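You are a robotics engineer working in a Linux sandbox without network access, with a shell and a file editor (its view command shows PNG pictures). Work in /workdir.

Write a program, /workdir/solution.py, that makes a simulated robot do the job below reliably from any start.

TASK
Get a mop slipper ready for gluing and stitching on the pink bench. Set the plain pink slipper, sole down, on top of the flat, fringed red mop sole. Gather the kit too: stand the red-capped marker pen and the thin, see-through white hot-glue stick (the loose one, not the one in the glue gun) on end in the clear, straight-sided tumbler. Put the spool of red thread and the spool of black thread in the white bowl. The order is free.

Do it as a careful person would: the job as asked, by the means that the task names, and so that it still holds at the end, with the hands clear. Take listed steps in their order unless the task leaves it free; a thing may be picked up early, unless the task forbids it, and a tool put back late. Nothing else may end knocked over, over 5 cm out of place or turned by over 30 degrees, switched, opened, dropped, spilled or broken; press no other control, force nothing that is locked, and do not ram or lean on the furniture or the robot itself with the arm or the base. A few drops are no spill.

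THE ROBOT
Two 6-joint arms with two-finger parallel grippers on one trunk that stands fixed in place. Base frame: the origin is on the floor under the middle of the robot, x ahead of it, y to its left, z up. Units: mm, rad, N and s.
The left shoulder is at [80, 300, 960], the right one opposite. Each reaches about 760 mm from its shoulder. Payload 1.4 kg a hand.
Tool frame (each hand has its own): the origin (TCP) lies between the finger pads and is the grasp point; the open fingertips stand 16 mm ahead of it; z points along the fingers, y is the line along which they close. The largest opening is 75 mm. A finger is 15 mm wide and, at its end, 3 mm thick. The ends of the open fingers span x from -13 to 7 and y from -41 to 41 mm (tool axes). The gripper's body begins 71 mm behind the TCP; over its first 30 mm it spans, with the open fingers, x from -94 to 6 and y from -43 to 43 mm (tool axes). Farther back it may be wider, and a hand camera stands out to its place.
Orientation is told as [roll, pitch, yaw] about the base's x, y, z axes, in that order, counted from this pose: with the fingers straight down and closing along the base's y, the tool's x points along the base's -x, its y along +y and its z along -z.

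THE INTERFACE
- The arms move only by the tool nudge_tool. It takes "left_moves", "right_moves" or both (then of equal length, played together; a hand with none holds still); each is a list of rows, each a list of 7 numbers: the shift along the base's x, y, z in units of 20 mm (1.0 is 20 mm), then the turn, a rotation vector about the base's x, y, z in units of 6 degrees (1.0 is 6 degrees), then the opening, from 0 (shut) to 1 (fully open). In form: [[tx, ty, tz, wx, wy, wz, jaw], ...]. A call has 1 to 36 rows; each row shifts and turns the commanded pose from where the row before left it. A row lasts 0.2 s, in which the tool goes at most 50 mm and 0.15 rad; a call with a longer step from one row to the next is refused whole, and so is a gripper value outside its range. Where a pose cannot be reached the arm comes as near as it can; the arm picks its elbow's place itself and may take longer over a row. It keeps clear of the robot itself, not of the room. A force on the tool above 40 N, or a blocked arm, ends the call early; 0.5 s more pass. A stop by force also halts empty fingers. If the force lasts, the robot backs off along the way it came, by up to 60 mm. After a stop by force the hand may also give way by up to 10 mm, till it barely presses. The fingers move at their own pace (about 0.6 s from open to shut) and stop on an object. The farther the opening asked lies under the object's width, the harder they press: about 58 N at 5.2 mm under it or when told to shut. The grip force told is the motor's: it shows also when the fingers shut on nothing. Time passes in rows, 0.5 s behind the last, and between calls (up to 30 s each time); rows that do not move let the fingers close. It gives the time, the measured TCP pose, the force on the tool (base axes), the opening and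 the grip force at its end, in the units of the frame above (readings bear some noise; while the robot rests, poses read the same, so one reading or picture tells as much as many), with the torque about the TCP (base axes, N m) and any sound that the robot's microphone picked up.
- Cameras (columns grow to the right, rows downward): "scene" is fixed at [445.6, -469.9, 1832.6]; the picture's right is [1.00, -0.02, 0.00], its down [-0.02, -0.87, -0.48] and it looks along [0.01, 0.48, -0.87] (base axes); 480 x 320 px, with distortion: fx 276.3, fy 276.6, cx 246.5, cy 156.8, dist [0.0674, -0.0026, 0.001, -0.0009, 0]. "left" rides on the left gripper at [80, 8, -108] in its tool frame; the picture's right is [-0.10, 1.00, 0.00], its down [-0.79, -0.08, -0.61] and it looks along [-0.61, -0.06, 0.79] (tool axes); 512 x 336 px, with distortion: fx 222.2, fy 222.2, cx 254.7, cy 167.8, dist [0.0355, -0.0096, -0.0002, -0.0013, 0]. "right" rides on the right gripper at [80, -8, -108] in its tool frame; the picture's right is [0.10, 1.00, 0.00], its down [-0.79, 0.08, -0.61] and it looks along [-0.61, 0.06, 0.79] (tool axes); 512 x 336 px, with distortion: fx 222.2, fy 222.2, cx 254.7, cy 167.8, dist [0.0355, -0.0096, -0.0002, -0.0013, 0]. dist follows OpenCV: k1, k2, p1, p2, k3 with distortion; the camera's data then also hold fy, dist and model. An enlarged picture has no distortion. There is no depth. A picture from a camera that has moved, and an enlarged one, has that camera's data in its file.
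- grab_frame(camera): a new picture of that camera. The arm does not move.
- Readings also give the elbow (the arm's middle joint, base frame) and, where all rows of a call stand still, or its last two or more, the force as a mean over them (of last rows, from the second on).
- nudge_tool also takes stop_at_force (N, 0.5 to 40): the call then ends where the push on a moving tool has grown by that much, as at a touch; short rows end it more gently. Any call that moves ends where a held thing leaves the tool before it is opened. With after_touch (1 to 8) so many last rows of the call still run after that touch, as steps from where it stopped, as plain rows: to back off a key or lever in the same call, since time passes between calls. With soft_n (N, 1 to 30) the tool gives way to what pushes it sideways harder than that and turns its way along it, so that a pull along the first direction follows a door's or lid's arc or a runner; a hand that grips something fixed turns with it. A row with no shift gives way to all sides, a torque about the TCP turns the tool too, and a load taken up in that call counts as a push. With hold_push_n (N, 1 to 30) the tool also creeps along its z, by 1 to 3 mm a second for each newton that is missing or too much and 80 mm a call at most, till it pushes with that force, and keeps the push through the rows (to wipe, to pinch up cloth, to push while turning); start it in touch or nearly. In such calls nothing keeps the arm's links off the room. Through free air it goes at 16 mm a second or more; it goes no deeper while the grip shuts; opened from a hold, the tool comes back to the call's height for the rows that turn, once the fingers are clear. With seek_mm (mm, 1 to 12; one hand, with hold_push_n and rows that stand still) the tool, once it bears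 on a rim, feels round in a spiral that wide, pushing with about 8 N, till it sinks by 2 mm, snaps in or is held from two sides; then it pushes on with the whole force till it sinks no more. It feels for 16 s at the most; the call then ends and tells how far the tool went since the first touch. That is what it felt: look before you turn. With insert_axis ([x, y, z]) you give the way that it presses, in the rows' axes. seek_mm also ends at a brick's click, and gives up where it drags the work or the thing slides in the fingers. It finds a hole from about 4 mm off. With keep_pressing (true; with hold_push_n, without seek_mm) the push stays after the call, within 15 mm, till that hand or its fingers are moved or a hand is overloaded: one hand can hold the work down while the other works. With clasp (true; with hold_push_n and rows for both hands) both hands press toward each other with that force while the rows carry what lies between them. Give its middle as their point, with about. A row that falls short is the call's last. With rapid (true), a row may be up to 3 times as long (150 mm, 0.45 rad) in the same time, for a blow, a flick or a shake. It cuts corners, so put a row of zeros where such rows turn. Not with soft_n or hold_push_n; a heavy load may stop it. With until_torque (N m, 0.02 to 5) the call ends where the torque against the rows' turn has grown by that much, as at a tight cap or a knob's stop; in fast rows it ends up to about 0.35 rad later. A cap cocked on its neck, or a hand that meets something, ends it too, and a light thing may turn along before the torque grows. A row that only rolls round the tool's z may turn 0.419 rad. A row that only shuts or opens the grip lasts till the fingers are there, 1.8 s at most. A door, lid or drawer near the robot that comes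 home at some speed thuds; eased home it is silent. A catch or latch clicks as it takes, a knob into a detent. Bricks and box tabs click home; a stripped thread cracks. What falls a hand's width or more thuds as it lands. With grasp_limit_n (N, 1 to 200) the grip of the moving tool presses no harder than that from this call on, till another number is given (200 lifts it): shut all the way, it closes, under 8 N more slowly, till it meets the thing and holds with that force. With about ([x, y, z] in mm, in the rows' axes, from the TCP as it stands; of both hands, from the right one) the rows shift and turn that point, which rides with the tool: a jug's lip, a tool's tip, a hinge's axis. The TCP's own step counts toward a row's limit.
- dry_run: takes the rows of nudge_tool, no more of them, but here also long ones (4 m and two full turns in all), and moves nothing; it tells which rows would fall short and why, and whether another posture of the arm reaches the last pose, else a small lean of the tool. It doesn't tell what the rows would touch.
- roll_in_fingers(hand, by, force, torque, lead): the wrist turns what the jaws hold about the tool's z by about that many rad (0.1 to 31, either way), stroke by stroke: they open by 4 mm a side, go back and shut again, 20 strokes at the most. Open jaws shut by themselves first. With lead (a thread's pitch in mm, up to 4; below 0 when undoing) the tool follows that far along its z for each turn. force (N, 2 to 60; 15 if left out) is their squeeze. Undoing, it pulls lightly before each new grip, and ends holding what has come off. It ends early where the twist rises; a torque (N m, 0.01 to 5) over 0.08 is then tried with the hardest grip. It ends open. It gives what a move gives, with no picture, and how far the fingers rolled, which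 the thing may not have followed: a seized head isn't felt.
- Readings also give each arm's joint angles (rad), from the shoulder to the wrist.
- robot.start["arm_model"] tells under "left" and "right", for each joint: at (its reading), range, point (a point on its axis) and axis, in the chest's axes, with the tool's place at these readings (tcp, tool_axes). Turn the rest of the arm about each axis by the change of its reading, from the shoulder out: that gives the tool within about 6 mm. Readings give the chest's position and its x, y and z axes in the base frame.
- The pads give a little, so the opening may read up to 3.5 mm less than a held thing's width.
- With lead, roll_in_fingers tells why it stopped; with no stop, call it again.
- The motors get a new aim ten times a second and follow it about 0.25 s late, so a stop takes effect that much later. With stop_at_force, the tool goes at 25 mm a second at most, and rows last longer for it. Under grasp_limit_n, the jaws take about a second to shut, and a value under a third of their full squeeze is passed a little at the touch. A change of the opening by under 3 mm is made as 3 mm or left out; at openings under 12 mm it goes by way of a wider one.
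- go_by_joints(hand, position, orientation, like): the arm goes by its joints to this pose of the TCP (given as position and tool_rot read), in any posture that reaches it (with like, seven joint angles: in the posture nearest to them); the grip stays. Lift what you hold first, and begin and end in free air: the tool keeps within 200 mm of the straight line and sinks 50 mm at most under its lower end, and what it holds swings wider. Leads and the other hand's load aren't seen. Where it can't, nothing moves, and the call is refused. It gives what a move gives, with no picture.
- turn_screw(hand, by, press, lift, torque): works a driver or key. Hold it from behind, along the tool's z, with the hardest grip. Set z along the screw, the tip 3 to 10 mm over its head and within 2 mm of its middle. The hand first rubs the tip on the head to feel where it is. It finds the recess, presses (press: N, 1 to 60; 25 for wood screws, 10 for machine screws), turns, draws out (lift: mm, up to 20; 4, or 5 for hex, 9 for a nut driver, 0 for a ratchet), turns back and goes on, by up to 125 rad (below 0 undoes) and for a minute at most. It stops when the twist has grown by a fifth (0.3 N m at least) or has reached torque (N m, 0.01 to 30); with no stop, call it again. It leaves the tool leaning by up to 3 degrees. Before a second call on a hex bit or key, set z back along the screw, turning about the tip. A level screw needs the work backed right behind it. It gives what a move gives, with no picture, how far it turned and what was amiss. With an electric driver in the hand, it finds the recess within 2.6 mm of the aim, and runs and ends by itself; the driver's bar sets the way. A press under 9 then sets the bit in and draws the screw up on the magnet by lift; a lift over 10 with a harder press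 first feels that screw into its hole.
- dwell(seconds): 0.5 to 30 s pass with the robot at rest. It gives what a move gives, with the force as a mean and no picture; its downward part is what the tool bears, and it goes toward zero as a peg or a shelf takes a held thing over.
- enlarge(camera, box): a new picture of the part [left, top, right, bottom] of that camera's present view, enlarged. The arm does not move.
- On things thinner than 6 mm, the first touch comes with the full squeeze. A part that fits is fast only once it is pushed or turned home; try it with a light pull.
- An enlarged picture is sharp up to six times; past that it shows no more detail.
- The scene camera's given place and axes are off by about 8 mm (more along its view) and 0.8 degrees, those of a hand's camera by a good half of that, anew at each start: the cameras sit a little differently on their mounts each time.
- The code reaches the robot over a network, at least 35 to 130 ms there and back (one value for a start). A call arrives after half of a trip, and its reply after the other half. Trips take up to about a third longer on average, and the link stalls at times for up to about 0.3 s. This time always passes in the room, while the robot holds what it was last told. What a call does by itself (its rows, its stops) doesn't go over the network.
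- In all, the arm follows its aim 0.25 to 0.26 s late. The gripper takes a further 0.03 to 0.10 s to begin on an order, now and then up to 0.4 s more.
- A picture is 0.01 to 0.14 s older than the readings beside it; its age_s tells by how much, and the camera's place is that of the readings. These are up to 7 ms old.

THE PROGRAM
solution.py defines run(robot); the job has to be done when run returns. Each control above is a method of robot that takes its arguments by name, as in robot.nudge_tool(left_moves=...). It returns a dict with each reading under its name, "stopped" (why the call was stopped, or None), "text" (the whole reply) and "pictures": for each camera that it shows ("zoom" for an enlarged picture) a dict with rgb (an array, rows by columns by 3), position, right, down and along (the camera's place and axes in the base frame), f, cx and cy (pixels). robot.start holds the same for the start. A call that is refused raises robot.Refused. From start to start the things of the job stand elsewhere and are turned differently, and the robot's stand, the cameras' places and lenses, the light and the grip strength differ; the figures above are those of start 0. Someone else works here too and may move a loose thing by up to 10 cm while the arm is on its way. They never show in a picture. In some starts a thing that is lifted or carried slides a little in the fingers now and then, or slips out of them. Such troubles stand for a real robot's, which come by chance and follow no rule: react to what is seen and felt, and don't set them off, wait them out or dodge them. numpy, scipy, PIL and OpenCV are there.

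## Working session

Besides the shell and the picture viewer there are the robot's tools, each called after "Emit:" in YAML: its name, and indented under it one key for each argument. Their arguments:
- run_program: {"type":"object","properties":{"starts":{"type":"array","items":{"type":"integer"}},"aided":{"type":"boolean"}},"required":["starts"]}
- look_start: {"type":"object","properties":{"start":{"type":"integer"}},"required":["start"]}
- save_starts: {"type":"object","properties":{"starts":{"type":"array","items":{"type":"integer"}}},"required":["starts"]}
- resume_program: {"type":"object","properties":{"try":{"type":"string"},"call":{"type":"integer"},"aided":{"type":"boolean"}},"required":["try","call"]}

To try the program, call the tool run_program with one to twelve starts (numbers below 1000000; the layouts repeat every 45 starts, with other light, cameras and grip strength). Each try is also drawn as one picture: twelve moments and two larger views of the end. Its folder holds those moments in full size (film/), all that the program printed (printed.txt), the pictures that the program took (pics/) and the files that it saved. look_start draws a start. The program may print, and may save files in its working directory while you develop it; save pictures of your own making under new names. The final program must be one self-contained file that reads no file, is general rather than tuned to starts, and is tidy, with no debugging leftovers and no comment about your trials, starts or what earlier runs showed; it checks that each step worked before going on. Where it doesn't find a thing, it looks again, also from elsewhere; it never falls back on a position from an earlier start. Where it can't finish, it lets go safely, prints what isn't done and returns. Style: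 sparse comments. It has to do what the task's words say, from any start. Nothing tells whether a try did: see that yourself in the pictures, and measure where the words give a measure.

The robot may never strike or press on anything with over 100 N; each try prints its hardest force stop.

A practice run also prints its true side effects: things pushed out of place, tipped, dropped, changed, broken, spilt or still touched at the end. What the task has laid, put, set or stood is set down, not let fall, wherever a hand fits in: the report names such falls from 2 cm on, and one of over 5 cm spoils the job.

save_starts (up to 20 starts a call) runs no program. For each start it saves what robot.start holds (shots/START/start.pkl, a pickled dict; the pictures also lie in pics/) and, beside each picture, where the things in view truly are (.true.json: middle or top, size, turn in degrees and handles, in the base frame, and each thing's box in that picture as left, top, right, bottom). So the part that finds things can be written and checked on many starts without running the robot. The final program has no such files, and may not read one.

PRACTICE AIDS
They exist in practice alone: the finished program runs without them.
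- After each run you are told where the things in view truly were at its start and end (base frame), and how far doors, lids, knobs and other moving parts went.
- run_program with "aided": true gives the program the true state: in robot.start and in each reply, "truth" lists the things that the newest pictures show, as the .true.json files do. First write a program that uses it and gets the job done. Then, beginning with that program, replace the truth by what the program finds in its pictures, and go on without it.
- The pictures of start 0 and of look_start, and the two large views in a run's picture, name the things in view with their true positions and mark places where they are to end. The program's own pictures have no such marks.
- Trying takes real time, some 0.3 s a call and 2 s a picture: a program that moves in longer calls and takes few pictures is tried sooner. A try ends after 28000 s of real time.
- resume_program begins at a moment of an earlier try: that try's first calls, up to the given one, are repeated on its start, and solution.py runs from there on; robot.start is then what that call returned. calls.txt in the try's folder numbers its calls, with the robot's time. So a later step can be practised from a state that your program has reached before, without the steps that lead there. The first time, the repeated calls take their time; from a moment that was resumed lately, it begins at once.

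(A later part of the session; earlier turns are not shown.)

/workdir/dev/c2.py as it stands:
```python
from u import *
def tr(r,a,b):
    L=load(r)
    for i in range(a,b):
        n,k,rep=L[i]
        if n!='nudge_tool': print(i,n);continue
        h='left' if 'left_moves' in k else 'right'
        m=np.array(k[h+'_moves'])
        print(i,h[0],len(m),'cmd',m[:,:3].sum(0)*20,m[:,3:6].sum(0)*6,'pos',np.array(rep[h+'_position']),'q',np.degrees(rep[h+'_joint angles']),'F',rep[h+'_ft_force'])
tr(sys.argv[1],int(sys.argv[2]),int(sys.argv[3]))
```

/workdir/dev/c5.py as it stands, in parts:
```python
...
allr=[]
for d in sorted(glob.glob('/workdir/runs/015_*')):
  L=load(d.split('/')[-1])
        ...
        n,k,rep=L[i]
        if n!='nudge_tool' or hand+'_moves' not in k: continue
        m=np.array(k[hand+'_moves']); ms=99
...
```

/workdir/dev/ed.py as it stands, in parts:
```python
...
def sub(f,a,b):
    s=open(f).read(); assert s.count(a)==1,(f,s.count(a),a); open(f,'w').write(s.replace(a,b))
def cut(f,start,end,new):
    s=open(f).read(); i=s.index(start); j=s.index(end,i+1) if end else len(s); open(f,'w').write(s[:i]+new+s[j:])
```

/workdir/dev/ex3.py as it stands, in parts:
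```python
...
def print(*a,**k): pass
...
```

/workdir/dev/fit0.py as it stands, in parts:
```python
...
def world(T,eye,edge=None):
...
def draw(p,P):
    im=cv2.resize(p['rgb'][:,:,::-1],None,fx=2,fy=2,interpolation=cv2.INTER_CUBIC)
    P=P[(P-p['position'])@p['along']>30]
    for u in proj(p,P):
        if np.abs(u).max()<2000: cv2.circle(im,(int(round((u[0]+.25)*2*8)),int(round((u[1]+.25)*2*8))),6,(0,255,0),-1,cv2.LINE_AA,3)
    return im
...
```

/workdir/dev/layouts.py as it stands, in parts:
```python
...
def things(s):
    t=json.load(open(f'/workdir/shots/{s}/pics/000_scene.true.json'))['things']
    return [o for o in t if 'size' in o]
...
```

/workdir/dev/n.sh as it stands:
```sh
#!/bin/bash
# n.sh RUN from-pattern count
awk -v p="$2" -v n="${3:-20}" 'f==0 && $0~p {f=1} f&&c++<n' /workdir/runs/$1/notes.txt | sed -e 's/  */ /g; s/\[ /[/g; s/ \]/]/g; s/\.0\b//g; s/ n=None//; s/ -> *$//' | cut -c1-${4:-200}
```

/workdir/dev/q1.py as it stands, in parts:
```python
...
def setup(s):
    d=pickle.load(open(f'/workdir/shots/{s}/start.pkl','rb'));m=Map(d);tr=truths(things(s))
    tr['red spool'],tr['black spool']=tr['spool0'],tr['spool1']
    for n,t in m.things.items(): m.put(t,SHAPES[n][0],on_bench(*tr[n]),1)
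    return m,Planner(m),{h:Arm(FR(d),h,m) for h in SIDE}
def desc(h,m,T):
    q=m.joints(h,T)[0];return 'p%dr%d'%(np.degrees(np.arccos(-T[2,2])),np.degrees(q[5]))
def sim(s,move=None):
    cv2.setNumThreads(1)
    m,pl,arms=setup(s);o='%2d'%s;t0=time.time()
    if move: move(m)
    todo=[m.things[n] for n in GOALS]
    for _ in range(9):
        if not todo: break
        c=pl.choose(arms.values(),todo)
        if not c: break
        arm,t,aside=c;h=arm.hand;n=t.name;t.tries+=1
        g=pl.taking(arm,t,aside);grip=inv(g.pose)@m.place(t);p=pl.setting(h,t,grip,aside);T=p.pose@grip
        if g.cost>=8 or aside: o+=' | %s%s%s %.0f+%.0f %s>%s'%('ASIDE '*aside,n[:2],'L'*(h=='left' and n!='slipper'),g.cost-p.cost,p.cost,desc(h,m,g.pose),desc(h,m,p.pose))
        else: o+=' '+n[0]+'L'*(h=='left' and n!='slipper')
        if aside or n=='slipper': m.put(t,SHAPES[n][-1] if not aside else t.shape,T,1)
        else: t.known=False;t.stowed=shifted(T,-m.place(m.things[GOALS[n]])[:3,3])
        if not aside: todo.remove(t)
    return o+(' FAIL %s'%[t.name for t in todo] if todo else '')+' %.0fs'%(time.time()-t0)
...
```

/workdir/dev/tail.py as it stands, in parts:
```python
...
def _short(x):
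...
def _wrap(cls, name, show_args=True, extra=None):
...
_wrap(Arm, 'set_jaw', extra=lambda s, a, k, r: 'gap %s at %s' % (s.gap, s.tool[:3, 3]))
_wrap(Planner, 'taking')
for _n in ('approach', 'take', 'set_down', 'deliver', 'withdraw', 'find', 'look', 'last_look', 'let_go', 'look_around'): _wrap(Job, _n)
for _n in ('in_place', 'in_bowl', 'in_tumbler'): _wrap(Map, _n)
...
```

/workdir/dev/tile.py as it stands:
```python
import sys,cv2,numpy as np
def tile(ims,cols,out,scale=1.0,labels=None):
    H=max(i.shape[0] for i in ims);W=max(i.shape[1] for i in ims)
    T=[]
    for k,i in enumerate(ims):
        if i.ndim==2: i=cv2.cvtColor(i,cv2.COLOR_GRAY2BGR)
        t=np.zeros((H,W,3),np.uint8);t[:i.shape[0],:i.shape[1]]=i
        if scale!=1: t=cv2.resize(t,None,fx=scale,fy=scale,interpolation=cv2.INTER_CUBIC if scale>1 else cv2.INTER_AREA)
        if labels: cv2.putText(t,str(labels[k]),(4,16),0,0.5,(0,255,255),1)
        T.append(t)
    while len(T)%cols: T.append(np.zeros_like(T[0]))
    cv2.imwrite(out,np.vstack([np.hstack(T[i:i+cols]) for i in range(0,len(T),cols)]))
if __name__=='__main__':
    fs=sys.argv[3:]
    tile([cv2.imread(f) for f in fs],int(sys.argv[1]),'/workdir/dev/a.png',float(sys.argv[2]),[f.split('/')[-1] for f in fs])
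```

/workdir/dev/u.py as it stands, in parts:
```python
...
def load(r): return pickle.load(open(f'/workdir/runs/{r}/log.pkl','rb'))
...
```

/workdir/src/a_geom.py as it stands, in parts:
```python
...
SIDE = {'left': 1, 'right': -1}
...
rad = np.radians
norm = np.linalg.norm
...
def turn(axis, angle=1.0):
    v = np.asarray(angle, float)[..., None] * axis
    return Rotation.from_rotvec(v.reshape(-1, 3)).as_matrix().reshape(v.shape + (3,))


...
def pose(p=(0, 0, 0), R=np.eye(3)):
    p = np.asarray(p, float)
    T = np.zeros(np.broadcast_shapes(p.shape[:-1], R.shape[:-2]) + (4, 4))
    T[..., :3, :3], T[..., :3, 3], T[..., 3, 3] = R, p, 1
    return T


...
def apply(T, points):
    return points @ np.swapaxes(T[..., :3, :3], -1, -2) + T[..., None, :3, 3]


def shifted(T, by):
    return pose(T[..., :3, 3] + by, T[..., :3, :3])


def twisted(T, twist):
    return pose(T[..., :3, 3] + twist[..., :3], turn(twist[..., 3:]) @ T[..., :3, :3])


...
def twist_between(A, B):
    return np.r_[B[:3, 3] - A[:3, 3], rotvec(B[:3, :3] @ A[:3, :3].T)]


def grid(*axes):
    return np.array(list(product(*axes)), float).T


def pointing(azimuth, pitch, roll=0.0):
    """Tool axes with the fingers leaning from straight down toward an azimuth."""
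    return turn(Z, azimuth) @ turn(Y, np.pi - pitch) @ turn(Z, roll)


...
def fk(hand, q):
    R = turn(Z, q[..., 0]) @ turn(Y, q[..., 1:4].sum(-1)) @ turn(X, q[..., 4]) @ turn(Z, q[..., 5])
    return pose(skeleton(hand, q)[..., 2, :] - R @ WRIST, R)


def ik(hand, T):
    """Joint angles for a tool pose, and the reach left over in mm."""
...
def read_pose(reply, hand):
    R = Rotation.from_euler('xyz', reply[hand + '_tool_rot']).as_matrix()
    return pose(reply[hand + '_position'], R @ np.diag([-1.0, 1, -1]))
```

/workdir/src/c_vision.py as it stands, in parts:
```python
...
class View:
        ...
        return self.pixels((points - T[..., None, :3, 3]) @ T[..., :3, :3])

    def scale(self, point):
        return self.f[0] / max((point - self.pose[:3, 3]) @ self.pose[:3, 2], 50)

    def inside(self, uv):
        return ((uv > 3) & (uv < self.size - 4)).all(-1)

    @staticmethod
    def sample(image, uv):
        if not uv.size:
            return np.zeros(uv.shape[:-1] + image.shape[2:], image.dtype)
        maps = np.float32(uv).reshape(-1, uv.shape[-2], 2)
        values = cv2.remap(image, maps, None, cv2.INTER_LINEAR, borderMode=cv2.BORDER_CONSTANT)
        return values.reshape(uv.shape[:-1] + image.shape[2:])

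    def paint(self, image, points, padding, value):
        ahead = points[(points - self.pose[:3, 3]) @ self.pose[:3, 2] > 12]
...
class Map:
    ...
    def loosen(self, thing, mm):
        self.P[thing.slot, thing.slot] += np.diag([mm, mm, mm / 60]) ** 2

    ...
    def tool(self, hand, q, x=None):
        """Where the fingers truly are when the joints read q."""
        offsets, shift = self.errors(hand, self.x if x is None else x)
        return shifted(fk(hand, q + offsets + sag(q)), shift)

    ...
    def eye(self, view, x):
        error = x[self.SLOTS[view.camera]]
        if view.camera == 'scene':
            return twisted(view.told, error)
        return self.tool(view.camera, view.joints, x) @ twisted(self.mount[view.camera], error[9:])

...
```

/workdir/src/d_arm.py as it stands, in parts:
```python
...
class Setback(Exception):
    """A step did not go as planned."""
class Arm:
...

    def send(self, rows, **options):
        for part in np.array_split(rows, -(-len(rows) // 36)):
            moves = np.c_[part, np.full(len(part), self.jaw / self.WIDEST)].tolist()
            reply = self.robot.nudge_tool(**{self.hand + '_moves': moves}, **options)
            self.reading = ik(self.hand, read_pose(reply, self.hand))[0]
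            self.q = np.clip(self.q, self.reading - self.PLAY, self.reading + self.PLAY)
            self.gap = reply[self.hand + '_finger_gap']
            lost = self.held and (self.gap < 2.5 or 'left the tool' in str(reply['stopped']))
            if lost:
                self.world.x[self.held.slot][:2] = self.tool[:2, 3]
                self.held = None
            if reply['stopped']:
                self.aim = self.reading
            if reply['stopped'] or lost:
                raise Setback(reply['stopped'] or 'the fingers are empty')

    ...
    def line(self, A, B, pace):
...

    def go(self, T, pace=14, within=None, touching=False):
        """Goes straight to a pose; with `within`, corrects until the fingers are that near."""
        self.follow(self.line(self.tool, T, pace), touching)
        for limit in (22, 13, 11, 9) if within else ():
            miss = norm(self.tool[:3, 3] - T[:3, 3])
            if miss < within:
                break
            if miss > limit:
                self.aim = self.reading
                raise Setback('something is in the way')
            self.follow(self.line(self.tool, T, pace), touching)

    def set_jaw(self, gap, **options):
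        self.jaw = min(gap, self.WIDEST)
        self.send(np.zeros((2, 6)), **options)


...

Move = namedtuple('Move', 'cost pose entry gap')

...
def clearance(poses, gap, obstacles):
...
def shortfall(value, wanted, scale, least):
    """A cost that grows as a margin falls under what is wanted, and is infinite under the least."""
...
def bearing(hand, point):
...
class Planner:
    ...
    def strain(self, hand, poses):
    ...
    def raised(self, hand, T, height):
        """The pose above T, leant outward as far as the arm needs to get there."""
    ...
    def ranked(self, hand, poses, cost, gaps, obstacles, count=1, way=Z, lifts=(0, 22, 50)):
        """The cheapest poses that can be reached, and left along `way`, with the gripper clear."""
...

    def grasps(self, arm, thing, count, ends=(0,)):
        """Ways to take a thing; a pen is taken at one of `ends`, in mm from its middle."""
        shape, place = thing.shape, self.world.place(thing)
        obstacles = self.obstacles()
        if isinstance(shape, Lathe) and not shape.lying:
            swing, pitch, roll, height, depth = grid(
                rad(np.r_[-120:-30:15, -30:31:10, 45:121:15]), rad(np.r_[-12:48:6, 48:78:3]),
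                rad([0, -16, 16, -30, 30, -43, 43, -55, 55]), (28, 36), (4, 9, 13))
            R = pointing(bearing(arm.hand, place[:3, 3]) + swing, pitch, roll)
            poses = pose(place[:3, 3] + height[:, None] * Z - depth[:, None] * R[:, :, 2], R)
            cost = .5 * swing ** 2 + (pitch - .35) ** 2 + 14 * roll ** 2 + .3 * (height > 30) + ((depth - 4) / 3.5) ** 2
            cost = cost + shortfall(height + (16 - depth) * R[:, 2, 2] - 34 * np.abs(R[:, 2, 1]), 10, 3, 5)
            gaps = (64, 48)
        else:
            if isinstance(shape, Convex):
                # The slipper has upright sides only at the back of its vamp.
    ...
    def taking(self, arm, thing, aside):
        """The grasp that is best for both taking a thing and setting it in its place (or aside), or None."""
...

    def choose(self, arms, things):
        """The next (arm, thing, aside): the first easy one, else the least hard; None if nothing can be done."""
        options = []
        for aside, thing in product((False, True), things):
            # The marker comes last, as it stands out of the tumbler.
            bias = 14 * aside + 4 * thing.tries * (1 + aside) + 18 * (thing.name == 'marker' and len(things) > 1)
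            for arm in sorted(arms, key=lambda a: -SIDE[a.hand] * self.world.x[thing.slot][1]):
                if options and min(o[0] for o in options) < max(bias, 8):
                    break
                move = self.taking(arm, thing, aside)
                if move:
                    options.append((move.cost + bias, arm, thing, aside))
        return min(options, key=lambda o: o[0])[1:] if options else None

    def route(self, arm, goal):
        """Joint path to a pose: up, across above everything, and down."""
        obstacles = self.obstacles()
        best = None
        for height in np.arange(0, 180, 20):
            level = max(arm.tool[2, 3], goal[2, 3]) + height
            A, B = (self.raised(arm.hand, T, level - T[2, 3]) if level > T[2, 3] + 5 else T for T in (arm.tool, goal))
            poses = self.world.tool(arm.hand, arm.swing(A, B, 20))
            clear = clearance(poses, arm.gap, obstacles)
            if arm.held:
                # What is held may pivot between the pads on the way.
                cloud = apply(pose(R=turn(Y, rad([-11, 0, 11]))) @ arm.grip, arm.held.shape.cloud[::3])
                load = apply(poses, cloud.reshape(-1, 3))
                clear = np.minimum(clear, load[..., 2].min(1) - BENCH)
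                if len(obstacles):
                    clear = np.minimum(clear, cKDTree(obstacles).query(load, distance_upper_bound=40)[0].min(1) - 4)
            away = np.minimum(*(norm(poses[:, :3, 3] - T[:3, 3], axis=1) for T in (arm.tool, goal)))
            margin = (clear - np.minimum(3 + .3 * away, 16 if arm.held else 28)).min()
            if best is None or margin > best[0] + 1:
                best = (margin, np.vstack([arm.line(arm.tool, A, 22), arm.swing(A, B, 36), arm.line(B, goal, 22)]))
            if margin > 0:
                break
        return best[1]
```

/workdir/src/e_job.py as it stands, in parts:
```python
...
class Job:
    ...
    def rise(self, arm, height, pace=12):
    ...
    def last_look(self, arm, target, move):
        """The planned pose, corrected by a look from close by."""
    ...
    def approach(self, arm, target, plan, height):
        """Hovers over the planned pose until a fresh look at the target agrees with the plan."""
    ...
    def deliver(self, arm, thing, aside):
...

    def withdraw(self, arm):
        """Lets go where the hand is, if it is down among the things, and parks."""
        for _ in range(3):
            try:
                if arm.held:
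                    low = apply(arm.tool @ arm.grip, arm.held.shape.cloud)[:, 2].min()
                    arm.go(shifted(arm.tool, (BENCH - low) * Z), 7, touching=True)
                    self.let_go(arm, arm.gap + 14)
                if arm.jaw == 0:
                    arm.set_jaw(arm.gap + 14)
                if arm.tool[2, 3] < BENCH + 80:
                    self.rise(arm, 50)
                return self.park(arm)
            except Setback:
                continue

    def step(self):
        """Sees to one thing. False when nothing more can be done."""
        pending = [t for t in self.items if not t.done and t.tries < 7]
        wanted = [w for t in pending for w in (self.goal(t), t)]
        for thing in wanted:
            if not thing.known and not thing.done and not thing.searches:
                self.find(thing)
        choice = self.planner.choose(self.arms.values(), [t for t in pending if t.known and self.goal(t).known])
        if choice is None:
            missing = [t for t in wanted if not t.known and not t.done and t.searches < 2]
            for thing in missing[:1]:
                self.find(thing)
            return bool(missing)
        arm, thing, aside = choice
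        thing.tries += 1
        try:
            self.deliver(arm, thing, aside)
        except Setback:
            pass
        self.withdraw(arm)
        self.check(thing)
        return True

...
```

```bash
cd /workdir/dev && python3 c2.py 015_start13 152 171; cat v.py; python3 v.py 015_start13 155s 154r 162r 163s
```

```text
152 r 16 cmd [-112.48  187.71   34.2 ] [-1.48  0.79 30.98] pos [529.4  17.9 914.8] q [33.92 53.4   0.   44.29 51.8  89.09 -0.52] F [5.2, 3.9, 1.4]
153 enlarge
154 grab_frame
155 r 2 cmd [ 4.66 -4.62  6.33] [ 0.48 -0.83 -0.35] pos [532.5  15.3 919.6] q [33.4  52.88  0.   44.4  51.51 88.69 -1.09] F [2.0, 1.9, -1.6]
156 r 8 cmd [ -0.81  -1.06 -67.24] [-0.96  1.   -1.06] pos [551.4  28.6 898.2] q [33.52 50.88  0.   55.69 35.18 88.92 -0.57] F [5.1, 4.2, 6.1]
157 r 6 cmd [-19.73 -12.21 -29.89] [-4.04  5.46  0.48] pos [549.5  28.1 895.2] q [33.58 50.99  0.   55.81 35.41 88.81 -0.57] F [-4.2, -2.7, 7.6]
158 r 6 cmd [-18.7  -11.32 -28.06] [-3.68  5.19  0.23] pos [548.2  29.7 892.9] q [33.69 51.8   0.   54.72 36.38 88.81 -0.52] F [-0.9, -1.8, 13.2]
159 r 6 cmd [-16.24 -13.76 -25.25] [-3.32  4.62 -0.05] pos [553.7  31.1 889.5] q [33.58 52.83  0.   53.92 35.52 88.98 -0.52] F [-0.8, -0.1, 17.3]
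160 r 6 cmd [-19.56 -15.82 -16.62] [-3.27  4.59 -0.04] pos [556.   31.8 884.6] q [33.58 53.4   0.   53.92 34.72 88.98 -0.69] F [-0.1, 0.9, 19.2]
161 enlarge
162 grab_frame
163 r 14 cmd [-23.76 -15.06 -29.3 ] [-3.41  5.46  0.29] pos [521.6   9.2 822.2] q [33.52 57.52  0.   56.32 40.51 88.58 -0.69] F [-0.8, 0.0, 17.4]
164 r 11 cmd [ 9.28  5.14 32.91] [ 2.81 -4.88 -0.08] pos [508.8  -0.3 825.9] q [33.4  53.11  0.   63.48 38.1  88.69 -0.4 ] F [6.1, 4.0, 11.0]
165 r 14 cmd [18.54 16.43 28.84] [ 2.75 -4.98  0.5 ] pos [494.3 -10.9 827.2] q [33.58 52.88  0.   62.68 43.6  89.73 -0.8 ] F [2.8, 1.2, 6.1]
166 r 20 cmd [27.39 25.62 33.  ] [ 6.21 -7.55  1.09] pos [494.5  -9.9 829.9] q [33.92 52.02  0.   63.88 42.4  90.01 -2.01] F [4.4, 1.0, 1.1]
167 r 19 cmd [28.75 14.96 17.23] [ 5.44 -5.25 -0.51] pos [515.1   2.3 839.8] q [33.4  52.48  0.   61.99 38.67 88.92 -2.01] F [-4.5, -2.2, -1.4]
168 r 2 cmd [0. 0. 0.] [0. 0. 0.] pos [521.1   5.1 842.7] q [33.29 52.43  0.   61.99 37.18 88.98 -1.89] F [4.1, 2.5, 0.4]
169 r 10 cmd [-61.19 -40.15  31.14] [-9.03 13.76 -0.  ] pos [457.1 -34.6 869.1] q [33.29 49.5   0.   58.38 60.5  88.41 -1.72] F [-5.1, -4.1, -3.4]
170 r 8 cmd [-3.5  -2.3  52.42] [-0.38  0.58 -0.  ] pos [455.5 -34.2 934.2] q [33.4  48.82  0.   44.81 73.8  88.12 -1.6 ] F [-6.4, -4.1, -2.5]
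"""overlay of fused views: python3 dev/v.py RUN call call ... (call = number in notes of the fuse line; picks camera by suffix e.g. 59r 59s)"""
from u import *
def getview(run,call,cam,nth=-1):
    L=load(run); V=pickle.load(open(f'/workdir/runs/{run}/views.pkl','rb'))
    v=[v for v in V if v[0]==call and v[1][0]==cam][nth]
    for i in range(call-1,0,-1):
        n,k,r=L[i]
        if r.get('pictures') and k.get('camera')==v[1] and np.allclose(pic(r)['cx'],v[5][0]) and np.allclose(pic(r)['f'],v[4][0]): break
    w=View(pic(r),v[1]); w.pose=v[3]; w.plain=v[7]
    return w,v[9],r
if __name__=='__main__':
    ims=[]
    for a in sys.argv[2:]:
        w,things,r=getview(sys.argv[1],int(a[:-1]),a[-1])
        im=show(w,[(SHAPES[n][k],P(x),None) for n,(k,x) in things.items()],int(os.environ.get('K',2)))
        cv2.putText(im,a,(5,20),0,.7,(255,255,0),2); ims.append(im)
    h=max(i.shape[0] for i in ims);w=max(i.shape[1] for i in ims)
    ims=[cv2.copyMakeBorder(i,0,h-i.shape[0],0,w-i.shape[1],0) for i in ims]
    c=int(os.environ.get('C',2)); ims+=[ims[0]*0]*(-len(ims)%c) if len(ims)>1 else []
    cv2.imwrite('/workdir/dev/a.png',np.vstack([np.hstack(ims[i:i+c]) for i in range(0,len(ims),c)]))Traceback (most recent call last):
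  File "/workdir/dev/v.py", line 14, in <module>
    w,things,r=getview(sys.argv[1],int(a[:-1]),a[-1])
               ~~~~~~~^^^^^^^^^^^^^^^^^^^^^^^^^^^^^^^
  File "/workdir/dev/v.py", line 5, in getview
    v=[v for v in V if v[0]==call and v[1][0]==cam][nth]
      ~~~~~~~~~~~~~~~~~~~~~~~~~~~~~~~~~~~~~~~~~~~~~^^^^^
IndexError: list index out of range
```

```bash
cd /workdir/dev && K=1 python3 v.py 015_start13 155s 155r 163r 163s; ./n.sh 015_start13 '^ *[0-9]+ choose' 200 170 | grep -E "choose|in_bowl|in_place|search" | head -40
```

```text
 28 choose -> [left,slipper,False] 
 31 search [slipper,25] -> [0.77,S,[599.6 162.5 800.]] 
 38 search [slipper,25] -> [0.68,S,[599.7 162.2 800.]] 
 50 search [mop sole,25] -> [0.72,S,[586.5 398.9 800.]] 
 65 in_place [slipper,scene] -> True 
 65 choose -> [right,red spool,False] 
 69 search [red spool,140] -> [0.77,S,[616.4 -105.2 800.]] 
 73 search [red spool,140] -> [0.83,S,[584.7 -107. 800.]] 
 76 search [red spool,25] -> [0.81,S,[585. -106.8 800.]] 
 84 search [red spool,25] -> [0.77,S,[585.1 -106.5 800.]] 
102 search [black spool,140] -> [0.00,None,None] 
108 in_bowl [red spool,scene] -> [0.03,[533.5 17.4 808.]] 
108 in_place [red spool,scene] -> False 
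116 search [red spool,280] -> [0.37,S,[536.6 -371.6 800.]] 
116 search [black spool,280] -> [0.91,S,[639.1 -163.4 800.]] 
118 search [red spool,280] -> [0.69,S,[591. 81. 800.]] 
118 in_place [red spool,right] -> False 
119 choose -> [left,red spool,False] 
123 search [red spool,140] -> [0.00,S,[567. 66. 800.]] 
132 search [red spool,280] -> [0.65,S,[459.6 171.1 800.]] 
133 in_place [red spool,scene] -> False 
133 choose -> [right,black spool,False] 
137 search [black spool,140] -> [0.40,S,[649.1 -166.3 800.]] 
144 search [black spool,140] -> [0.61,S,[644.5 -164.9 800.]] 
155 search [red spool,140] -> [0.36,S,[437.9 221.3 800.]] 
163 search [bowl,140] -> [0.48,S,[520.3 1.5 800.]] 
173 search [bowl,140] -> [0.89,S,[493.7 -11.6 800.]] 
173 in_bowl [black spool,scene] -> [1,[496.2 -21.1 808.]] 
173 in_place [black spool,scene] -> True 
```

View /workdir/dev/a.png

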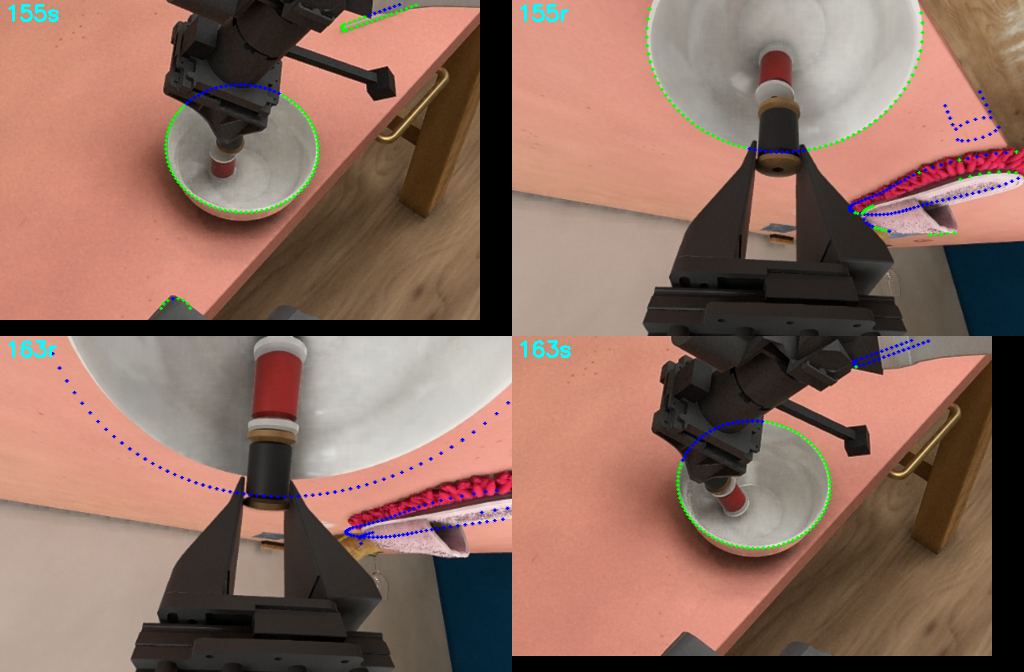

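```bash
cd /workdir/dev && cat > c6.py <<'E'
from u import *
import glob
FR=rad([.19,.52,.42,.36,.3,.28])
rows=[]
for d in sorted(glob.glob('/workdir/runs/015_*')):
  L=load(d.split('/')[-1])
  for hand in SIDE:
    C=read_pose(L[0][2],hand); pa=pr=ik(hand,C)[0]; res=[]
    for i in range(1,len(L)):
        n,k,rep=L[i]
        if n!='nudge_tool' or hand+'_moves' not in k: continue
        m=np.array(k[hand+'_moves']); ms=99
        for row in m: C=twisted(C,row[:6]*np.repeat([20,rad(6)],3)); ms=min(ms,ik(hand,C)[1])
        qa,sp=ik(hand,C); R=read_pose(rep,hand); qr,sr=ik(hand,R)
        if rep['stopped'] or ms<1: break
        st=np.degrees(qa-pa)[1:4]
        J=np.array([(fk(hand,qr+1e-4*e)[2,3]-fk(hand,qr)[2,3])/1e-4 for e in np.eye(6)[1:4]])
        if abs(C[2,3]-R[2,3])<20: res.append(np.r_[np.degrees(qa[2]),st,J*np.sign(st)*FR[1:4],C[2,3]-R[2,3],len(m),R[2,3]])
        pa,pr=qa,qr
    if res: rows.append(np.array(res))
A=np.vstack(rows)
big=(np.abs(A[:,1:4])>2.5).all(1)&(A[:,-1]>880)
for a,b in ((0,22),(22,30),(30,45),(45,130)):
    k=big&(A[:,0]>=a)&(A[:,0]<b)
    Xm=np.c_[A[k,4:7],np.ones(k.sum())];c=np.linalg.lstsq(Xm,A[k,7],rcond=None)[0]
    print(a,b,k.sum(),c,'res',(A[k,7]-Xm@c).std(),'plain',(A[k,7]-A[k,4:7].sum(1)).std())
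E
python3 c6.py
```

```text
0 22 27 [ 1.23 -0.73 -0.25  3.39] res 2.9960276081001496 plain 3.6649841634893505
22 30 40 [ 1.14 -0.37 -1.73  2.72] res 4.048754866973969 plain 5.088042411544158
30 45 37 [1.28 0.76 3.04 3.36] res 6.061087394306501 plain 6.39543639507467
45 130 265 [ 1.12  0.96 -1.31  0.63] res 3.1924130768056633 plain 3.5025492029897163
```

```bash
cd /workdir/dev && cat ed.py && python3 - <<'E'
from ed import *
cut(D,"    def send(self, rows","    @staticmethod\n    def timing",'''    def send(self, twists, **options):
        """Plays shifts and turns of the commanded pose, each in as few rows as it takes."""
        splits = np.ceil(np.maximum(norm(twists[:, :3], axis=1) / 48, norm(twists[:, 3:], axis=1) / .145) + 1e-9)
        rows = np.repeat(twists / splits[:, None], splits.astype(int), 0) / np.repeat([20, rad(6)], 3)
        for part in np.array_split(rows, -(-len(rows) // 36)):
            moves = np.c_[part, np.full(len(part), self.jaw / self.WIDEST)].tolist()
            reply = self.robot.nudge_tool(**{self.hand + '_moves': moves}, **options)
            self.reading = ik(self.hand, read_pose(reply, self.hand))[0]
            self.q = np.clip(self.q, self.reading - self.PLAY, self.reading + self.PLAY)
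            self.gap = reply[self.hand + '_finger_gap']
            lost = self.held and (self.gap < 2.5 or 'left the tool' in str(reply['stopped']))
            if lost:
                self.world.x[self.held.slot][:2] = self.tool[:2, 3]
                self.held = None
            if reply['stopped']:
                self.aim = self.reading
            if reply['stopped'] or lost:
                raise Setback(reply['stopped'] or 'the fingers are empty')

    def follow(self, path, touching=False):
        """Plays a list of joint vectors, one a row."""
        lead, last, aims = self.aim - self.q, self.q, [self.aim]
        full = self.FRICTION + self.PLAY
        for q in path:
            lead = np.clip(lead + 4 * (q - last), np.minimum(lead, -full), np.maximum(lead, full))
            aims.append(q + lead)
            last = q
        poses = fk(self.hand, np.array(aims))
        self.aim = aims[-1]
        self.send(np.array([twist_between(a, b) for a, b in zip(poses, poses[1:])] + [np.zeros(6)]))
        lag = twist_between(poses[-1], fk(self.hand, self.reading))
        if norm(lag[:3]) > 35 or norm(lag[3:]) > rad(6):
            self.send(np.tile(lag / 5, (5, 1)))
            self.aim = self.reading
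            raise Setback('something is in the way')
        if not touching:
            # Near full stretch, a millimetre of reach is degrees at the elbow.
            slack = 1.8 * self.FRICTION + np.array([0, .5, 1, .55, 0, 0]) * .012 / max(np.sin(self.reading[2]), .15)
            self.aim = np.clip(self.aim, self.reading - slack, self.reading + slack)

''')
cut(D,"    def go(self, T","    def set_jaw",'''    def go(self, T, pace=14, within=0, touching=False):
        """Goes straight to a pose, and corrects until `within` so many mm; in free air, height matters less."""
        for _ in range(1 if not within else 3 if touching else 4):
            self.follow(self.line(self.tool, T, pace), touching)
            if norm((self.tool[:3, 3] - T[:3, 3]) * [1, 1, .7 if touching else .35]) < within:
                break

''')
E
python3 mk.py tail.py 2>&1 | tail -1; cat mk.py
```

```text
import re
A,B,C,D,J=['/workdir/src/'+f for f in('a_geom.py','b_shapes.py','c_vision.py','d_arm.py','e_job.py')]
def sub(f,a,b):
    s=open(f).read(); assert s.count(a)==1,(f,s.count(a),a); open(f,'w').write(s.replace(a,b))
def cut(f,start,end,new):
    s=open(f).read(); i=s.index(start); j=s.index(end,i+1) if end else len(s); open(f,'w').write(s[:i]+new+s[j:])
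import glob,sys
src=''.join(open(f).read() for f in sorted(glob.glob('/workdir/src/[a-y]_*.py')))
open('/workdir/dev/sol.py','w').write(src.rstrip()+'\n')
if len(sys.argv)>1:
    tail=''.join(open(f).read() for f in sys.argv[1:] if f!='final')
    open('/workdir/solution.py','w').write(src.rstrip()+'\n'+tail)
```

```bash
cd /workdir/dev && python3 - <<'E'
from ed import *
sub(D,"Move = namedtuple('Move', 'cost pose entry gap')","Move = namedtuple('Move', 'cost pose entry gap haul', defaults=[None])")
sub(D,"rad([0, -16, 16, -30, 30, -43, 43, -55, 55]), (28, 36), (4, 9, 13))","rad([0, -16, 16, -30, 30, -40, 40]), (28, 36), (4, 9))")
sub(D,"""    def grasps(self, arm, thing, count, ends=(0,)):
        \"\"\"Ways to take a thing; a pen is taken at one of `ends`, in mm from its middle.\"\"\"
        shape, place = thing.shape, self.world.place(thing)
        obstacles = self.obstacles()
""","""    def grasps(self, arm, thing, count, ends=(0,), shift=0):
        \"\"\"Ways to take a thing; a pen is taken at one of `ends`, in mm from its middle.\"\"\"
        shape, place = thing.shape, shifted(self.world.place(thing), shift)
        obstacles = np.vstack([self.obstacles([thing]), apply(place, shape.cloud)])
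""")
cut(D,"    def choose(self","    def route(self",'''    def drawing(self, arm, thing):
        """How to draw a thing, by the shut fingers on its top, to where it is easier to take; or None."""
        obstacles = self.obstacles([thing])
        cloud = apply(self.world.place(thing), thing.shape.cloud)
        top = cloud[cloud[:, 2] > cloud[:, 2].max() - 1.5].mean(0)
        facing = bearing(arm.hand, top)
        swing, pitch, roll, beyond = grid(rad(np.arange(-60, 61, 10)), rad(np.arange(24, 79, 6)),
                                          rad(np.arange(-90, 91, 22.5)), (7, 0, -7))
        R = pointing(facing + swing, pitch, roll)
        poses = pose(top + beyond[:, None] * (turn(Z, facing) @ X) - 3 * Z - 16 * R[:, :, 2], R)
        cost = swing ** 2 + ((7 - beyond) / 7) ** 2 + self.strain(arm.hand, shifted(poses, -6 * Z))
        poses, cost = poses[cost < np.inf], cost[cost < np.inf]
        cost = cost + shortfall(clearance(poses, 0, obstacles), 12, 3.5, 3)
        poses, cost = poses[cost < np.inf], cost[cost < np.inf]
        moves = []
        for heading in turn(Z, facing + rad(np.arange(60, 301, 30))) @ X if len(poses) else ():
            swept = cloud[::4] + np.array([20, 40, 65])[:, None, None] * heading
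            room = cKDTree(obstacles[:, :2]).query(swept[..., :2])[0].min() if len(obstacles) else np.inf
            grasps = self.grasps(arm, thing, 1, shift=50 * heading) if room > 5 else []
            for grasp in grasps:
                more = grasp.cost + shortfall(room, 25, 10, 0) + self.strain(arm.hand, shifted(poses, 50 * heading))
                moves += [m._replace(entry=Z, haul=50 * heading)
                          for m in self.ranked(arm.hand, poses, cost + more, (0,), obstacles, 1, heading)]
        return min(moves, key=lambda m: m.cost, default=None)

    def choose(self, arms, things):
        """The next (arm, thing, means): the first easy one, else the least hard; None if nothing can be done."""
        options = []
        for (means, bias), thing in product((('direct', 0), ('aside', 14), ('draw', 12)), things):
            # The marker comes last, as it stands out of the tumbler.
            bias += (4 + bias / 4) * thing.tries + 18 * (thing.name == 'marker' and len(things) > 1)
            for arm in sorted(arms, key=lambda a: -SIDE[a.hand] * self.world.x[thing.slot][1]):
                if options and min(o[0] for o in options) < max(bias, 8):
                    break
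                move = self.drawing(arm, thing) if means == 'draw' else self.taking(arm, thing, means == 'aside')
                if move:
                    options.append((move.cost + bias, arm, thing, means))
        return min(options, key=lambda o: o[0])[1:] if options else None

''')
sub(J,"    def withdraw(self, arm):",'''    def draw(self, arm, thing):
        move = self.approach(arm, thing, lambda: self.planner.drawing(arm, thing), 50)
        arm.go(self.planner.raised(arm.hand, move.pose, 18), within=2)
        pressed = shifted(self.last_look(arm, thing, move), -6 * Z)
        self.world.x[thing.slot][:2] += move.haul[:2]
        self.world.loosen(thing, 20)
        arm.follow(np.vstack([arm.line(arm.tool, pressed, 4), arm.line(pressed, shifted(pressed, move.haul), 4)]), True)
        self.rise(arm, 45)

    def withdraw(self, arm):''')
sub(J,"""        arm, thing, aside = choice
        thing.tries += 1
        try:
            self.deliver(arm, thing, aside)
""","""        arm, thing, means = choice
        thing.tries += 1
        try:
            if means == 'draw':
                self.draw(arm, thing)
            else:
                self.deliver(arm, thing, means == 'aside')
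""")
s=open('q1.py').read()
s=s.replace("arm,t,aside=c;h=arm.hand;n=t.name;t.tries+=1\n","""arm,t,means=c;h=arm.hand;n=t.name;t.tries+=1;aside=means=='aside'
        if means=='draw':
            g=pl.drawing(arm,t);o+=' | DRAW %s %s %.0f %s %s tip%s'%(n[:2],h,g.cost,desc(h,m,g.pose),g.haul[:2].round(),(apply(g.pose,16*Z)[0]-m.place(t)[:3,3]).round());m.x[t.slot][:2]+=g.haul[:2];continue
""")
open('q1.py','w').write(s)
s=open('tail.py').read()
s=s.replace("_wrap(Planner, 'taking')","_wrap(Planner, 'taking'); _wrap(Planner, 'drawing', extra=lambda s, a, k, r: r and r.haul)").replace("'deliver', 'withdraw'","'deliver', 'draw', 'withdraw'")
open('tail.py','w').write(s)
E
python3 mk.py tail.py; time python3 q1.py
```

```text
 0 s r b g m 5s
 1 s r b g m 5s
 2 s r b g m 5s
 3 s r b | DRAW gl right 0 p23r-85 [-49. -11.] tip[7. 2. 4.] g m 7s
 4 s b | gl 2+8 p31r10>p102r1 m | re 21+4 p59r21>p38r0 7s
 5 s b | gl 2+8 p31r19>p102r10 | re 9+3 p59r-2>p33r0 m 5s
 6 s r b g m 3s
 7 s r b g m 5s
 8 s r b g m 4s
 9 s bL g | DRAW re right 0 p66r-43 [-48. -14.] tip[ 7.  2. 40.] | re 0+9 p51r7>p54r0 m 9s
10 s r b g m 3s
11 s r bL g m 7s
12 s b g | re 8+4 p63r-29>p33r19 m 7s
13 s r b g m 5s
14 s r b g m 5s
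15 s r b g m 4s
16 s b g | DRAW re right 6 p72r66 [-16. -48.] tip[ 0.  0. 40.] | re 5+3 p59r-19>p33r0 m 9s
17 s r b g m 4s
18 s b g m | DRAW re right 35 p72r92 [-30. -40.] tip[-6. -3. 40.] | DRAW re right 1 p66r88 [-47. -18.] tip[ 7.  3. 40.] r 8s
19 s r b g m 3s
20 s r b g m 3s
21 s r b g m 5s
22 s r b g m 5s
23 s r b g m 4s
24 s r b g m 5s
25 s r b g m 4s
26 s r b g m 4s
27 s r b g m 3s
28 s r b g m 5s
29 s r b | DRAW gl right 2 p23r-41 [-49.  -9.] tip[7. 1. 4.] g m 7s
30 s r b g m 7s
31 s r b g m 6s
32 s r b g m 4s
33 s r b g m 5s
34 s b g | re 7+3 p59r-15>p44r0 m 5s
35 s r b g m 4s
36 s r b g m 4s
37 s r b g m 4s
38 s r g | bl 8+2 p51r39>p44r0 m 6s
39 s b g m | DRAW re left 11 p72r-70 [-29.  40.] tip[ 0.  0. 40.] | reL 6+2 p59r21>p54r52 8s
40 s r b g m 4s
41 s b g | DRAW re right 1 p66r17 [-19. -46.] tip[ 7.  1. 40.] r m 10s
42 s r b g m 5s
43 s r b g m 4s
44 s r b g m 6s
real	2m1.700s
user	3m48.510s
sys	0m3.630s
```

```bash
cd /workdir/dev && python3 - <<'E'
from ed import *
sub(D,"""            # The marker comes last, as it stands out of the tumbler.
            bias += (4 + bias / 4) * thing.tries + 18 * (thing.name == 'marker' and len(things) > 1)
""","""            bias += (4 + bias / 4) * thing.tries + 30 * (means == 'draw' and thing.shape.lying)
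            # The marker comes last, as it stands out of the tumbler.
            bias += 18 * (thing.name == 'marker' and len(things) > 1)
""")
E
python3 mk.py tail.py; cat > q2.py <<'E'
from q1 import *
m,pl,arms=setup(18)
for n,t in m.things.items(): print(n,m.x[t.slot])
t=m.things['red spool']
for h in SIDE:
    print(h,_short(pl.drawing(arms[h],t)) if 0 else pl.drawing(arms[h],t))
    for a in range(60,301,30):
        hd=turn(Z,bearing(h,m.place(t)[:3,3])+rad(a))@X
        g=pl.grasps(arms[h],t,1,shift=50*hd)
        print(a,hd,[(round(x.cost,1),desc(h,m,x.pose)) for x in g])
E
python3 q2.py
```

```text
mop sole [701.   420.     0.35]
bowl [590.  30.   0.]
slipper [650. 211.   0.]
marker [ 527.   -275.      1.19]
red spool [780.    11.     2.58]
black spool [636.  -86.    2.5]
tumbler [ 777.   -182.     -2.84]
glue stick [ 535.  -114.    -0.8]
left None
60 [0.79 0.62 0.  ] []
90 [0.37 0.93 0.  ] []
120 [-0.14  0.99  0.  ] []
150 [-0.62  0.79  0.  ] [(np.float64(12.8), 'p59r-44')]
180 [-0.93  0.37  0.  ] [(np.float64(11.4), 'p59r-28')]
210 [-0.99 -0.14  0.  ] [(np.float64(20.0), 'p63r-33')]
240 [-0.79 -0.62  0.  ] []
270 [-0.37 -0.93  0.  ] []
300 [ 0.14 -0.99  0.  ] []
right None
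60 [0.12 0.99 0.  ] []
90 [-0.4   0.92  0.  ] []
120 [-0.8  0.6  0. ] []
150 [-0.99  0.12  0.  ] [(np.float64(21.5), 'p63r38')]
180 [-0.92 -0.4   0.  ] [(np.float64(13.9), 'p59r44')]
210 [-0.6 -0.8  0. ] [(np.float64(16.0), 'p63r-34')]
240 [-0.12 -0.99  0.  ] []
270 [ 0.4  -0.92  0.  ] []
300 [ 0.8 -0.6  0. ] []
```

Emit:
run_program:
  starts: [16,18,39,41,9]
  aided: true

```text
start 16: the program ran to its end; ended at 488 s after 266 calls; force stops 0; side effects: none; picture: runs/016_start16/film.png
truly, at the start (base frame, mm): thread spool middle [713.0, -162.0, 821.0], turned -32.0 degrees; white bowl middle [535.0, 50.0, 831.0], turned 74.0 degrees; thread spool middle [675.0, -52.0, 821.0], turned -13.0 degrees; glue stick middle [480.0, -151.0, 803.0], turned 72.0 degrees; tumbler middle [633.0, -165.0, 855.0], turned 89.0 degrees; marker pen middle [594.0, -356.0, 809.0], turned -165.0 degrees; right-foot plain slipper middle [600.0, 211.0, 834.0], turned 0.0 degrees; mop sole middle [537.0, 448.0, 808.0], turned -89.0 degrees; craft drawer middle [670.0, 300.0, 673.0], slid to 0.0 (shut 0.0, open 340.0); mending drawer middle [670.0, -233.0, 673.0], slid to 0.0 (shut 0.0, open 340.0)
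truly, at the end (base frame, mm): thread spool middle [713.0, -162.0, 821.0], turned -32.0 degrees; white bowl middle [535.0, 50.0, 831.0], turned 74.0 degrees; thread spool middle [551.0, 61.0, 828.0], turned 2.0 degrees; glue stick middle [480.0, -151.0, 803.0], turned 72.0 degrees; tumbler middle [630.0, -165.0, 855.0], turned 90.0 degrees; marker pen middle [594.0, -356.0, 809.0], turned -165.0 degrees; right-foot plain slipper middle [537.0, 449.0, 850.0], turned -90.0 degrees; mop sole middle [537.0, 448.0, 808.0], turned -89.0 degrees
truly, parts that move: craft drawer slides from 0 (shut) to 340 (open) mm: 0 at the start, 0 to 0 on the way, 0 at the end; mending drawer slides from 0 (shut) to 340 (open) mm: 0 at the start, 0 to 0 on the way, 0 at the end; glue gun trigger slides from 0 (shut) to 14 (open) mm: -0 at the start, -0 to -0 on the way, -0 at the end; loaded glue stick slides from 0 (shut) to 80 (open) mm: 0 at the start, 0 to 0 on the way, 0 at the end; glue gun switch slides from 0 (shut) to 12 (open) mm: 0 at the start, 0 to 0 on the way, 0 at the end
Not done: the red spool is not in its place (bowl).
Not done: the glue stick is not in its place (tumbler).
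Not done: the marker is not in its place (tumbler).

start 18: the program ran to its end; ended at 537 s after 301 calls; force stops 3, the hardest at 40 N; side effects: none; picture: runs/016_start18/film.png
truly, at the start (base frame, mm): thread spool middle [780.0, 11.0, 821.0], turned 148.0 degrees; white bowl middle [590.0, 30.0, 831.0], turned 0.0 degrees; thread spool middle [636.0, -86.0, 821.0], turned 143.0 degrees; glue stick middle [535.0, -114.0, 803.0], turned -46.0 degrees; tumbler middle [777.0, -182.0, 855.0], turned -163.0 degrees; marker pen middle [527.0, -275.0, 809.0], turned 68.0 degrees; right-foot plain slipper middle [650.0, 211.0, 834.0], turned 0.0 degrees; mop sole middle [701.0, 420.0, 808.0], turned 20.0 degrees; craft drawer middle [720.0, 300.0, 673.0], slid to 0.0 (shut 0.0, open 340.0); mending drawer middle [720.0, -233.0, 673.0], slid to 0.0 (shut 0.0, open 340.0)
truly, at the end (base frame, mm): thread spool middle [767.0, 15.0, 821.0], turned 140.0 degrees; white bowl middle [590.0, 30.0, 831.0], turned 0.0 degrees; thread spool middle [608.0, 39.0, 828.0], turned 114.0 degrees; glue stick middle [759.0, -171.0, 858.0], turned -48.0 degrees; tumbler middle [777.0, -182.0, 855.0], turned -163.0 degrees; marker pen middle [771.0, -186.0, 876.0], turned -4.0 degrees; right-foot plain slipper middle [822.0, -50.0, 834.0], turned 31.0 degrees; mop sole middle [715.0, 412.0, 808.0], turned 19.0 degrees
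truly, parts that move: craft drawer slides from 0 (shut) to 340 (open) mm: 0 at the start, 0 to 0 on the way, 0 at the end; mending drawer slides from 0 (shut) to 340 (open) mm: 0 at the start, 0 to 0 on the way, 0 at the end; glue gun trigger slides from 0 (shut) to 14 (open) mm: -0 at the start, -0 to -0 on the way, -0 at the end; loaded glue stick slides from 0 (shut) to 80 (open) mm: 0 at the start, 0 to 0 on the way, 0 at the end; glue gun switch slides from 0 (shut) to 12 (open) mm: 0 at the start, 0 to 0 on the way, 0 at the end
Not done: the slipper is not in its place (mop sole).
Not done: the red spool is not in its place (bowl).

start 39: the program ran to its end; ended at 371 s after 200 calls; force stops 0; side effects: none; picture: runs/016_start39/film.png
truly, at the start (base frame, mm): thread spool middle [764.0, -13.0, 821.0], turned -22.0 degrees; white bowl middle [521.0, 82.0, 831.0], turned 87.0 degrees; thread spool middle [542.0, -188.0, 821.0], turned 112.0 degrees; glue stick middle [466.0, -164.0, 803.0], turned 77.0 degrees; tumbler middle [674.0, -95.0, 855.0], turned -120.0 degrees; marker pen middle [523.0, -300.0, 809.0], turned 57.0 degrees; right-foot plain slipper middle [600.0, 261.0, 834.0], turned 0.0 degrees; mop sole middle [583.0, 486.0, 808.0], turned 2.0 degrees; craft drawer middle [670.0, 350.0, 673.0], slid to 0.0 (shut 0.0, open 340.0); mending drawer middle [670.0, -183.0, 673.0], slid to 0.0 (shut 0.0, open 340.0)
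truly, at the end (base frame, mm): thread spool middle [507.0, 71.0, 828.0], turned -20.0 degrees; white bowl middle [521.0, 82.0, 831.0], turned 87.0 degrees; thread spool middle [539.0, 94.0, 828.0], turned 139.0 degrees; tumbler middle [674.0, -95.0, 855.0], turned -120.0 degrees; marker pen middle [665.0, -94.0, 876.0], turned 6.0 degrees; right-foot plain slipper middle [586.0, 485.0, 850.0], turned -1.0 degrees; mop sole middle [586.0, 483.0, 808.0], turned 2.0 degrees
truly, parts that move: craft drawer slides from 0 (shut) to 340 (open) mm: 0 at the start, 0 to 0 on the way, 0 at the end; mending drawer slides from 0 (shut) to 340 (open) mm: 0 at the start, 0 to 0 on the way, 0 at the end; glue gun trigger slides from 0 (shut) to 14 (open) mm: -0 at the start, -0 to -0 on the way, -0 at the end; loaded glue stick slides from 0 (shut) to 80 (open) mm: 0 at the start, 0 to 0 on the way, 0 at the end; glue gun switch slides from 0 (shut) to 12 (open) mm: 0 at the start, 0 to 0 on the way, 0 at the end

start 41: the program ran to its end; ended at 342 s after 195 calls; force stops 0; side effects: none; picture: runs/016_start41/film.png
truly, at the start (base frame, mm): thread spool middle [707.0, -217.0, 821.0], turned -164.0 degrees; white bowl middle [598.0, -18.0, 831.0], turned -21.0 degrees; thread spool middle [511.0, -237.0, 821.0], turned -44.0 degrees; glue stick middle [463.0, -215.0, 803.0], turned -80.0 degrees; tumbler middle [600.0, -207.0, 855.0], turned 22.0 degrees; marker pen middle [502.0, -357.0, 809.0], turned 86.0 degrees; right-foot plain slipper middle [582.0, 149.0, 834.0], turned 1.0 degrees; mop sole middle [630.0, 391.0, 808.0], turned 0.0 degrees; mending drawer middle [670.0, -283.0, 673.0], slid to 0.0 (shut 0.0, open 340.0);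 craft drawer middle [670.0, 250.0, 673.0], slid to 0.0 (shut 0.0, open 340.0)
truly, at the end (base frame, mm): thread spool middle [584.0, -15.0, 828.0], turned -160.0 degrees; white bowl middle [598.0, -18.0, 831.0], turned -21.0 degrees; thread spool middle [616.0, -9.0, 828.0], turned -26.0 degrees; tumbler middle [600.0, -207.0, 855.0], turned 22.0 degrees; marker pen middle [592.0, -198.0, 877.0], turned -40.0 degrees; right-foot plain slipper middle [623.0, 390.0, 850.0], turned -1.0 degrees; mop sole middle [630.0, 391.0, 808.0], turned 0.0 degrees
truly, parts that move: mending drawer slides from 0 (shut) to 340 (open) mm: 0 at the start, 0 to 0 on the way, 0 at the end; craft drawer slides from 0 (shut) to 340 (open) mm: 0 at the start, 0 to 0 on the way, 0 at the end; glue gun trigger slides from 0 (shut) to 14 (open) mm: -0 at the start, -0 to -0 on the way, -0 at the end; loaded glue stick slides from 0 (shut) to 80 (open) mm: 0 at the start, 0 to 0 on the way, 0 at the end; glue gun switch slides from 0 (shut) to 12 (open) mm: 0 at the start, 0 to 0 on the way, 0 at the end

start 9: the program ran to its end; ended at 398 s after 235 calls; force stops 0; side effects: none; picture: runs/016_start9/film.png
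truly, at the start (base frame, mm): thread spool middle [756.0, -96.0, 821.0], turned 135.0 degrees; white bowl middle [710.0, 33.0, 831.0], turned -159.0 degrees; thread spool middle [534.0, -147.0, 821.0], turned -25.0 degrees; glue stick middle [538.0, -43.0, 803.0], turned -68.0 degrees; tumbler middle [774.0, -225.0, 855.0], turned 124.0 degrees; marker pen middle [553.0, -372.0, 809.0], turned 63.0 degrees; right-foot plain slipper middle [733.0, 231.0, 834.0], turned 178.0 degrees; mop sole middle [742.0, 443.0, 808.0], turned -162.0 degrees; craft drawer middle [720.0, 300.0, 673.0], slid to 0.0 (shut 0.0, open 340.0); mending drawer middle [720.0, -233.0, 673.0], slid to 0.0 (shut 0.0, open 340.0)
truly, at the end (base frame, mm): thread spool middle [687.0, 32.0, 828.0], turned 111.0 degrees; white bowl middle [710.0, 33.0, 831.0], turned -159.0 degrees; thread spool middle [730.0, 27.0, 828.0], turned -8.0 degrees; tumbler middle [774.0, -225.0, 855.0], turned 124.0 degrees; marker pen middle [779.0, -232.0, 876.0], turned -83.0 degrees; right-foot plain slipper middle [739.0, 446.0, 850.0], turned -163.0 degrees; mop sole middle [742.0, 442.0, 808.0], turned -162.0 degrees
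truly, parts that move: craft drawer slides from 0 (shut) to 340 (open) mm: 0 at the start, 0 to 0 on the way, 0 at the end; mending drawer slides from 0 (shut) to 340 (open) mm: 0 at the start, 0 to 0 on the way, 0 at the end; glue gun trigger slides from 0 (shut) to 14 (open) mm: -0 at the start, -0 to -0 on the way, -0 at the end; glue gun switch slides from 0 (shut) to 12 (open) mm: 0 at the start, 0 to 0 on the way, 0 at the end; loaded glue stick slides from 0 (shut) to 80 (open) mm: 0 at the start, 0 to 0 on the way, 0 at the end
```

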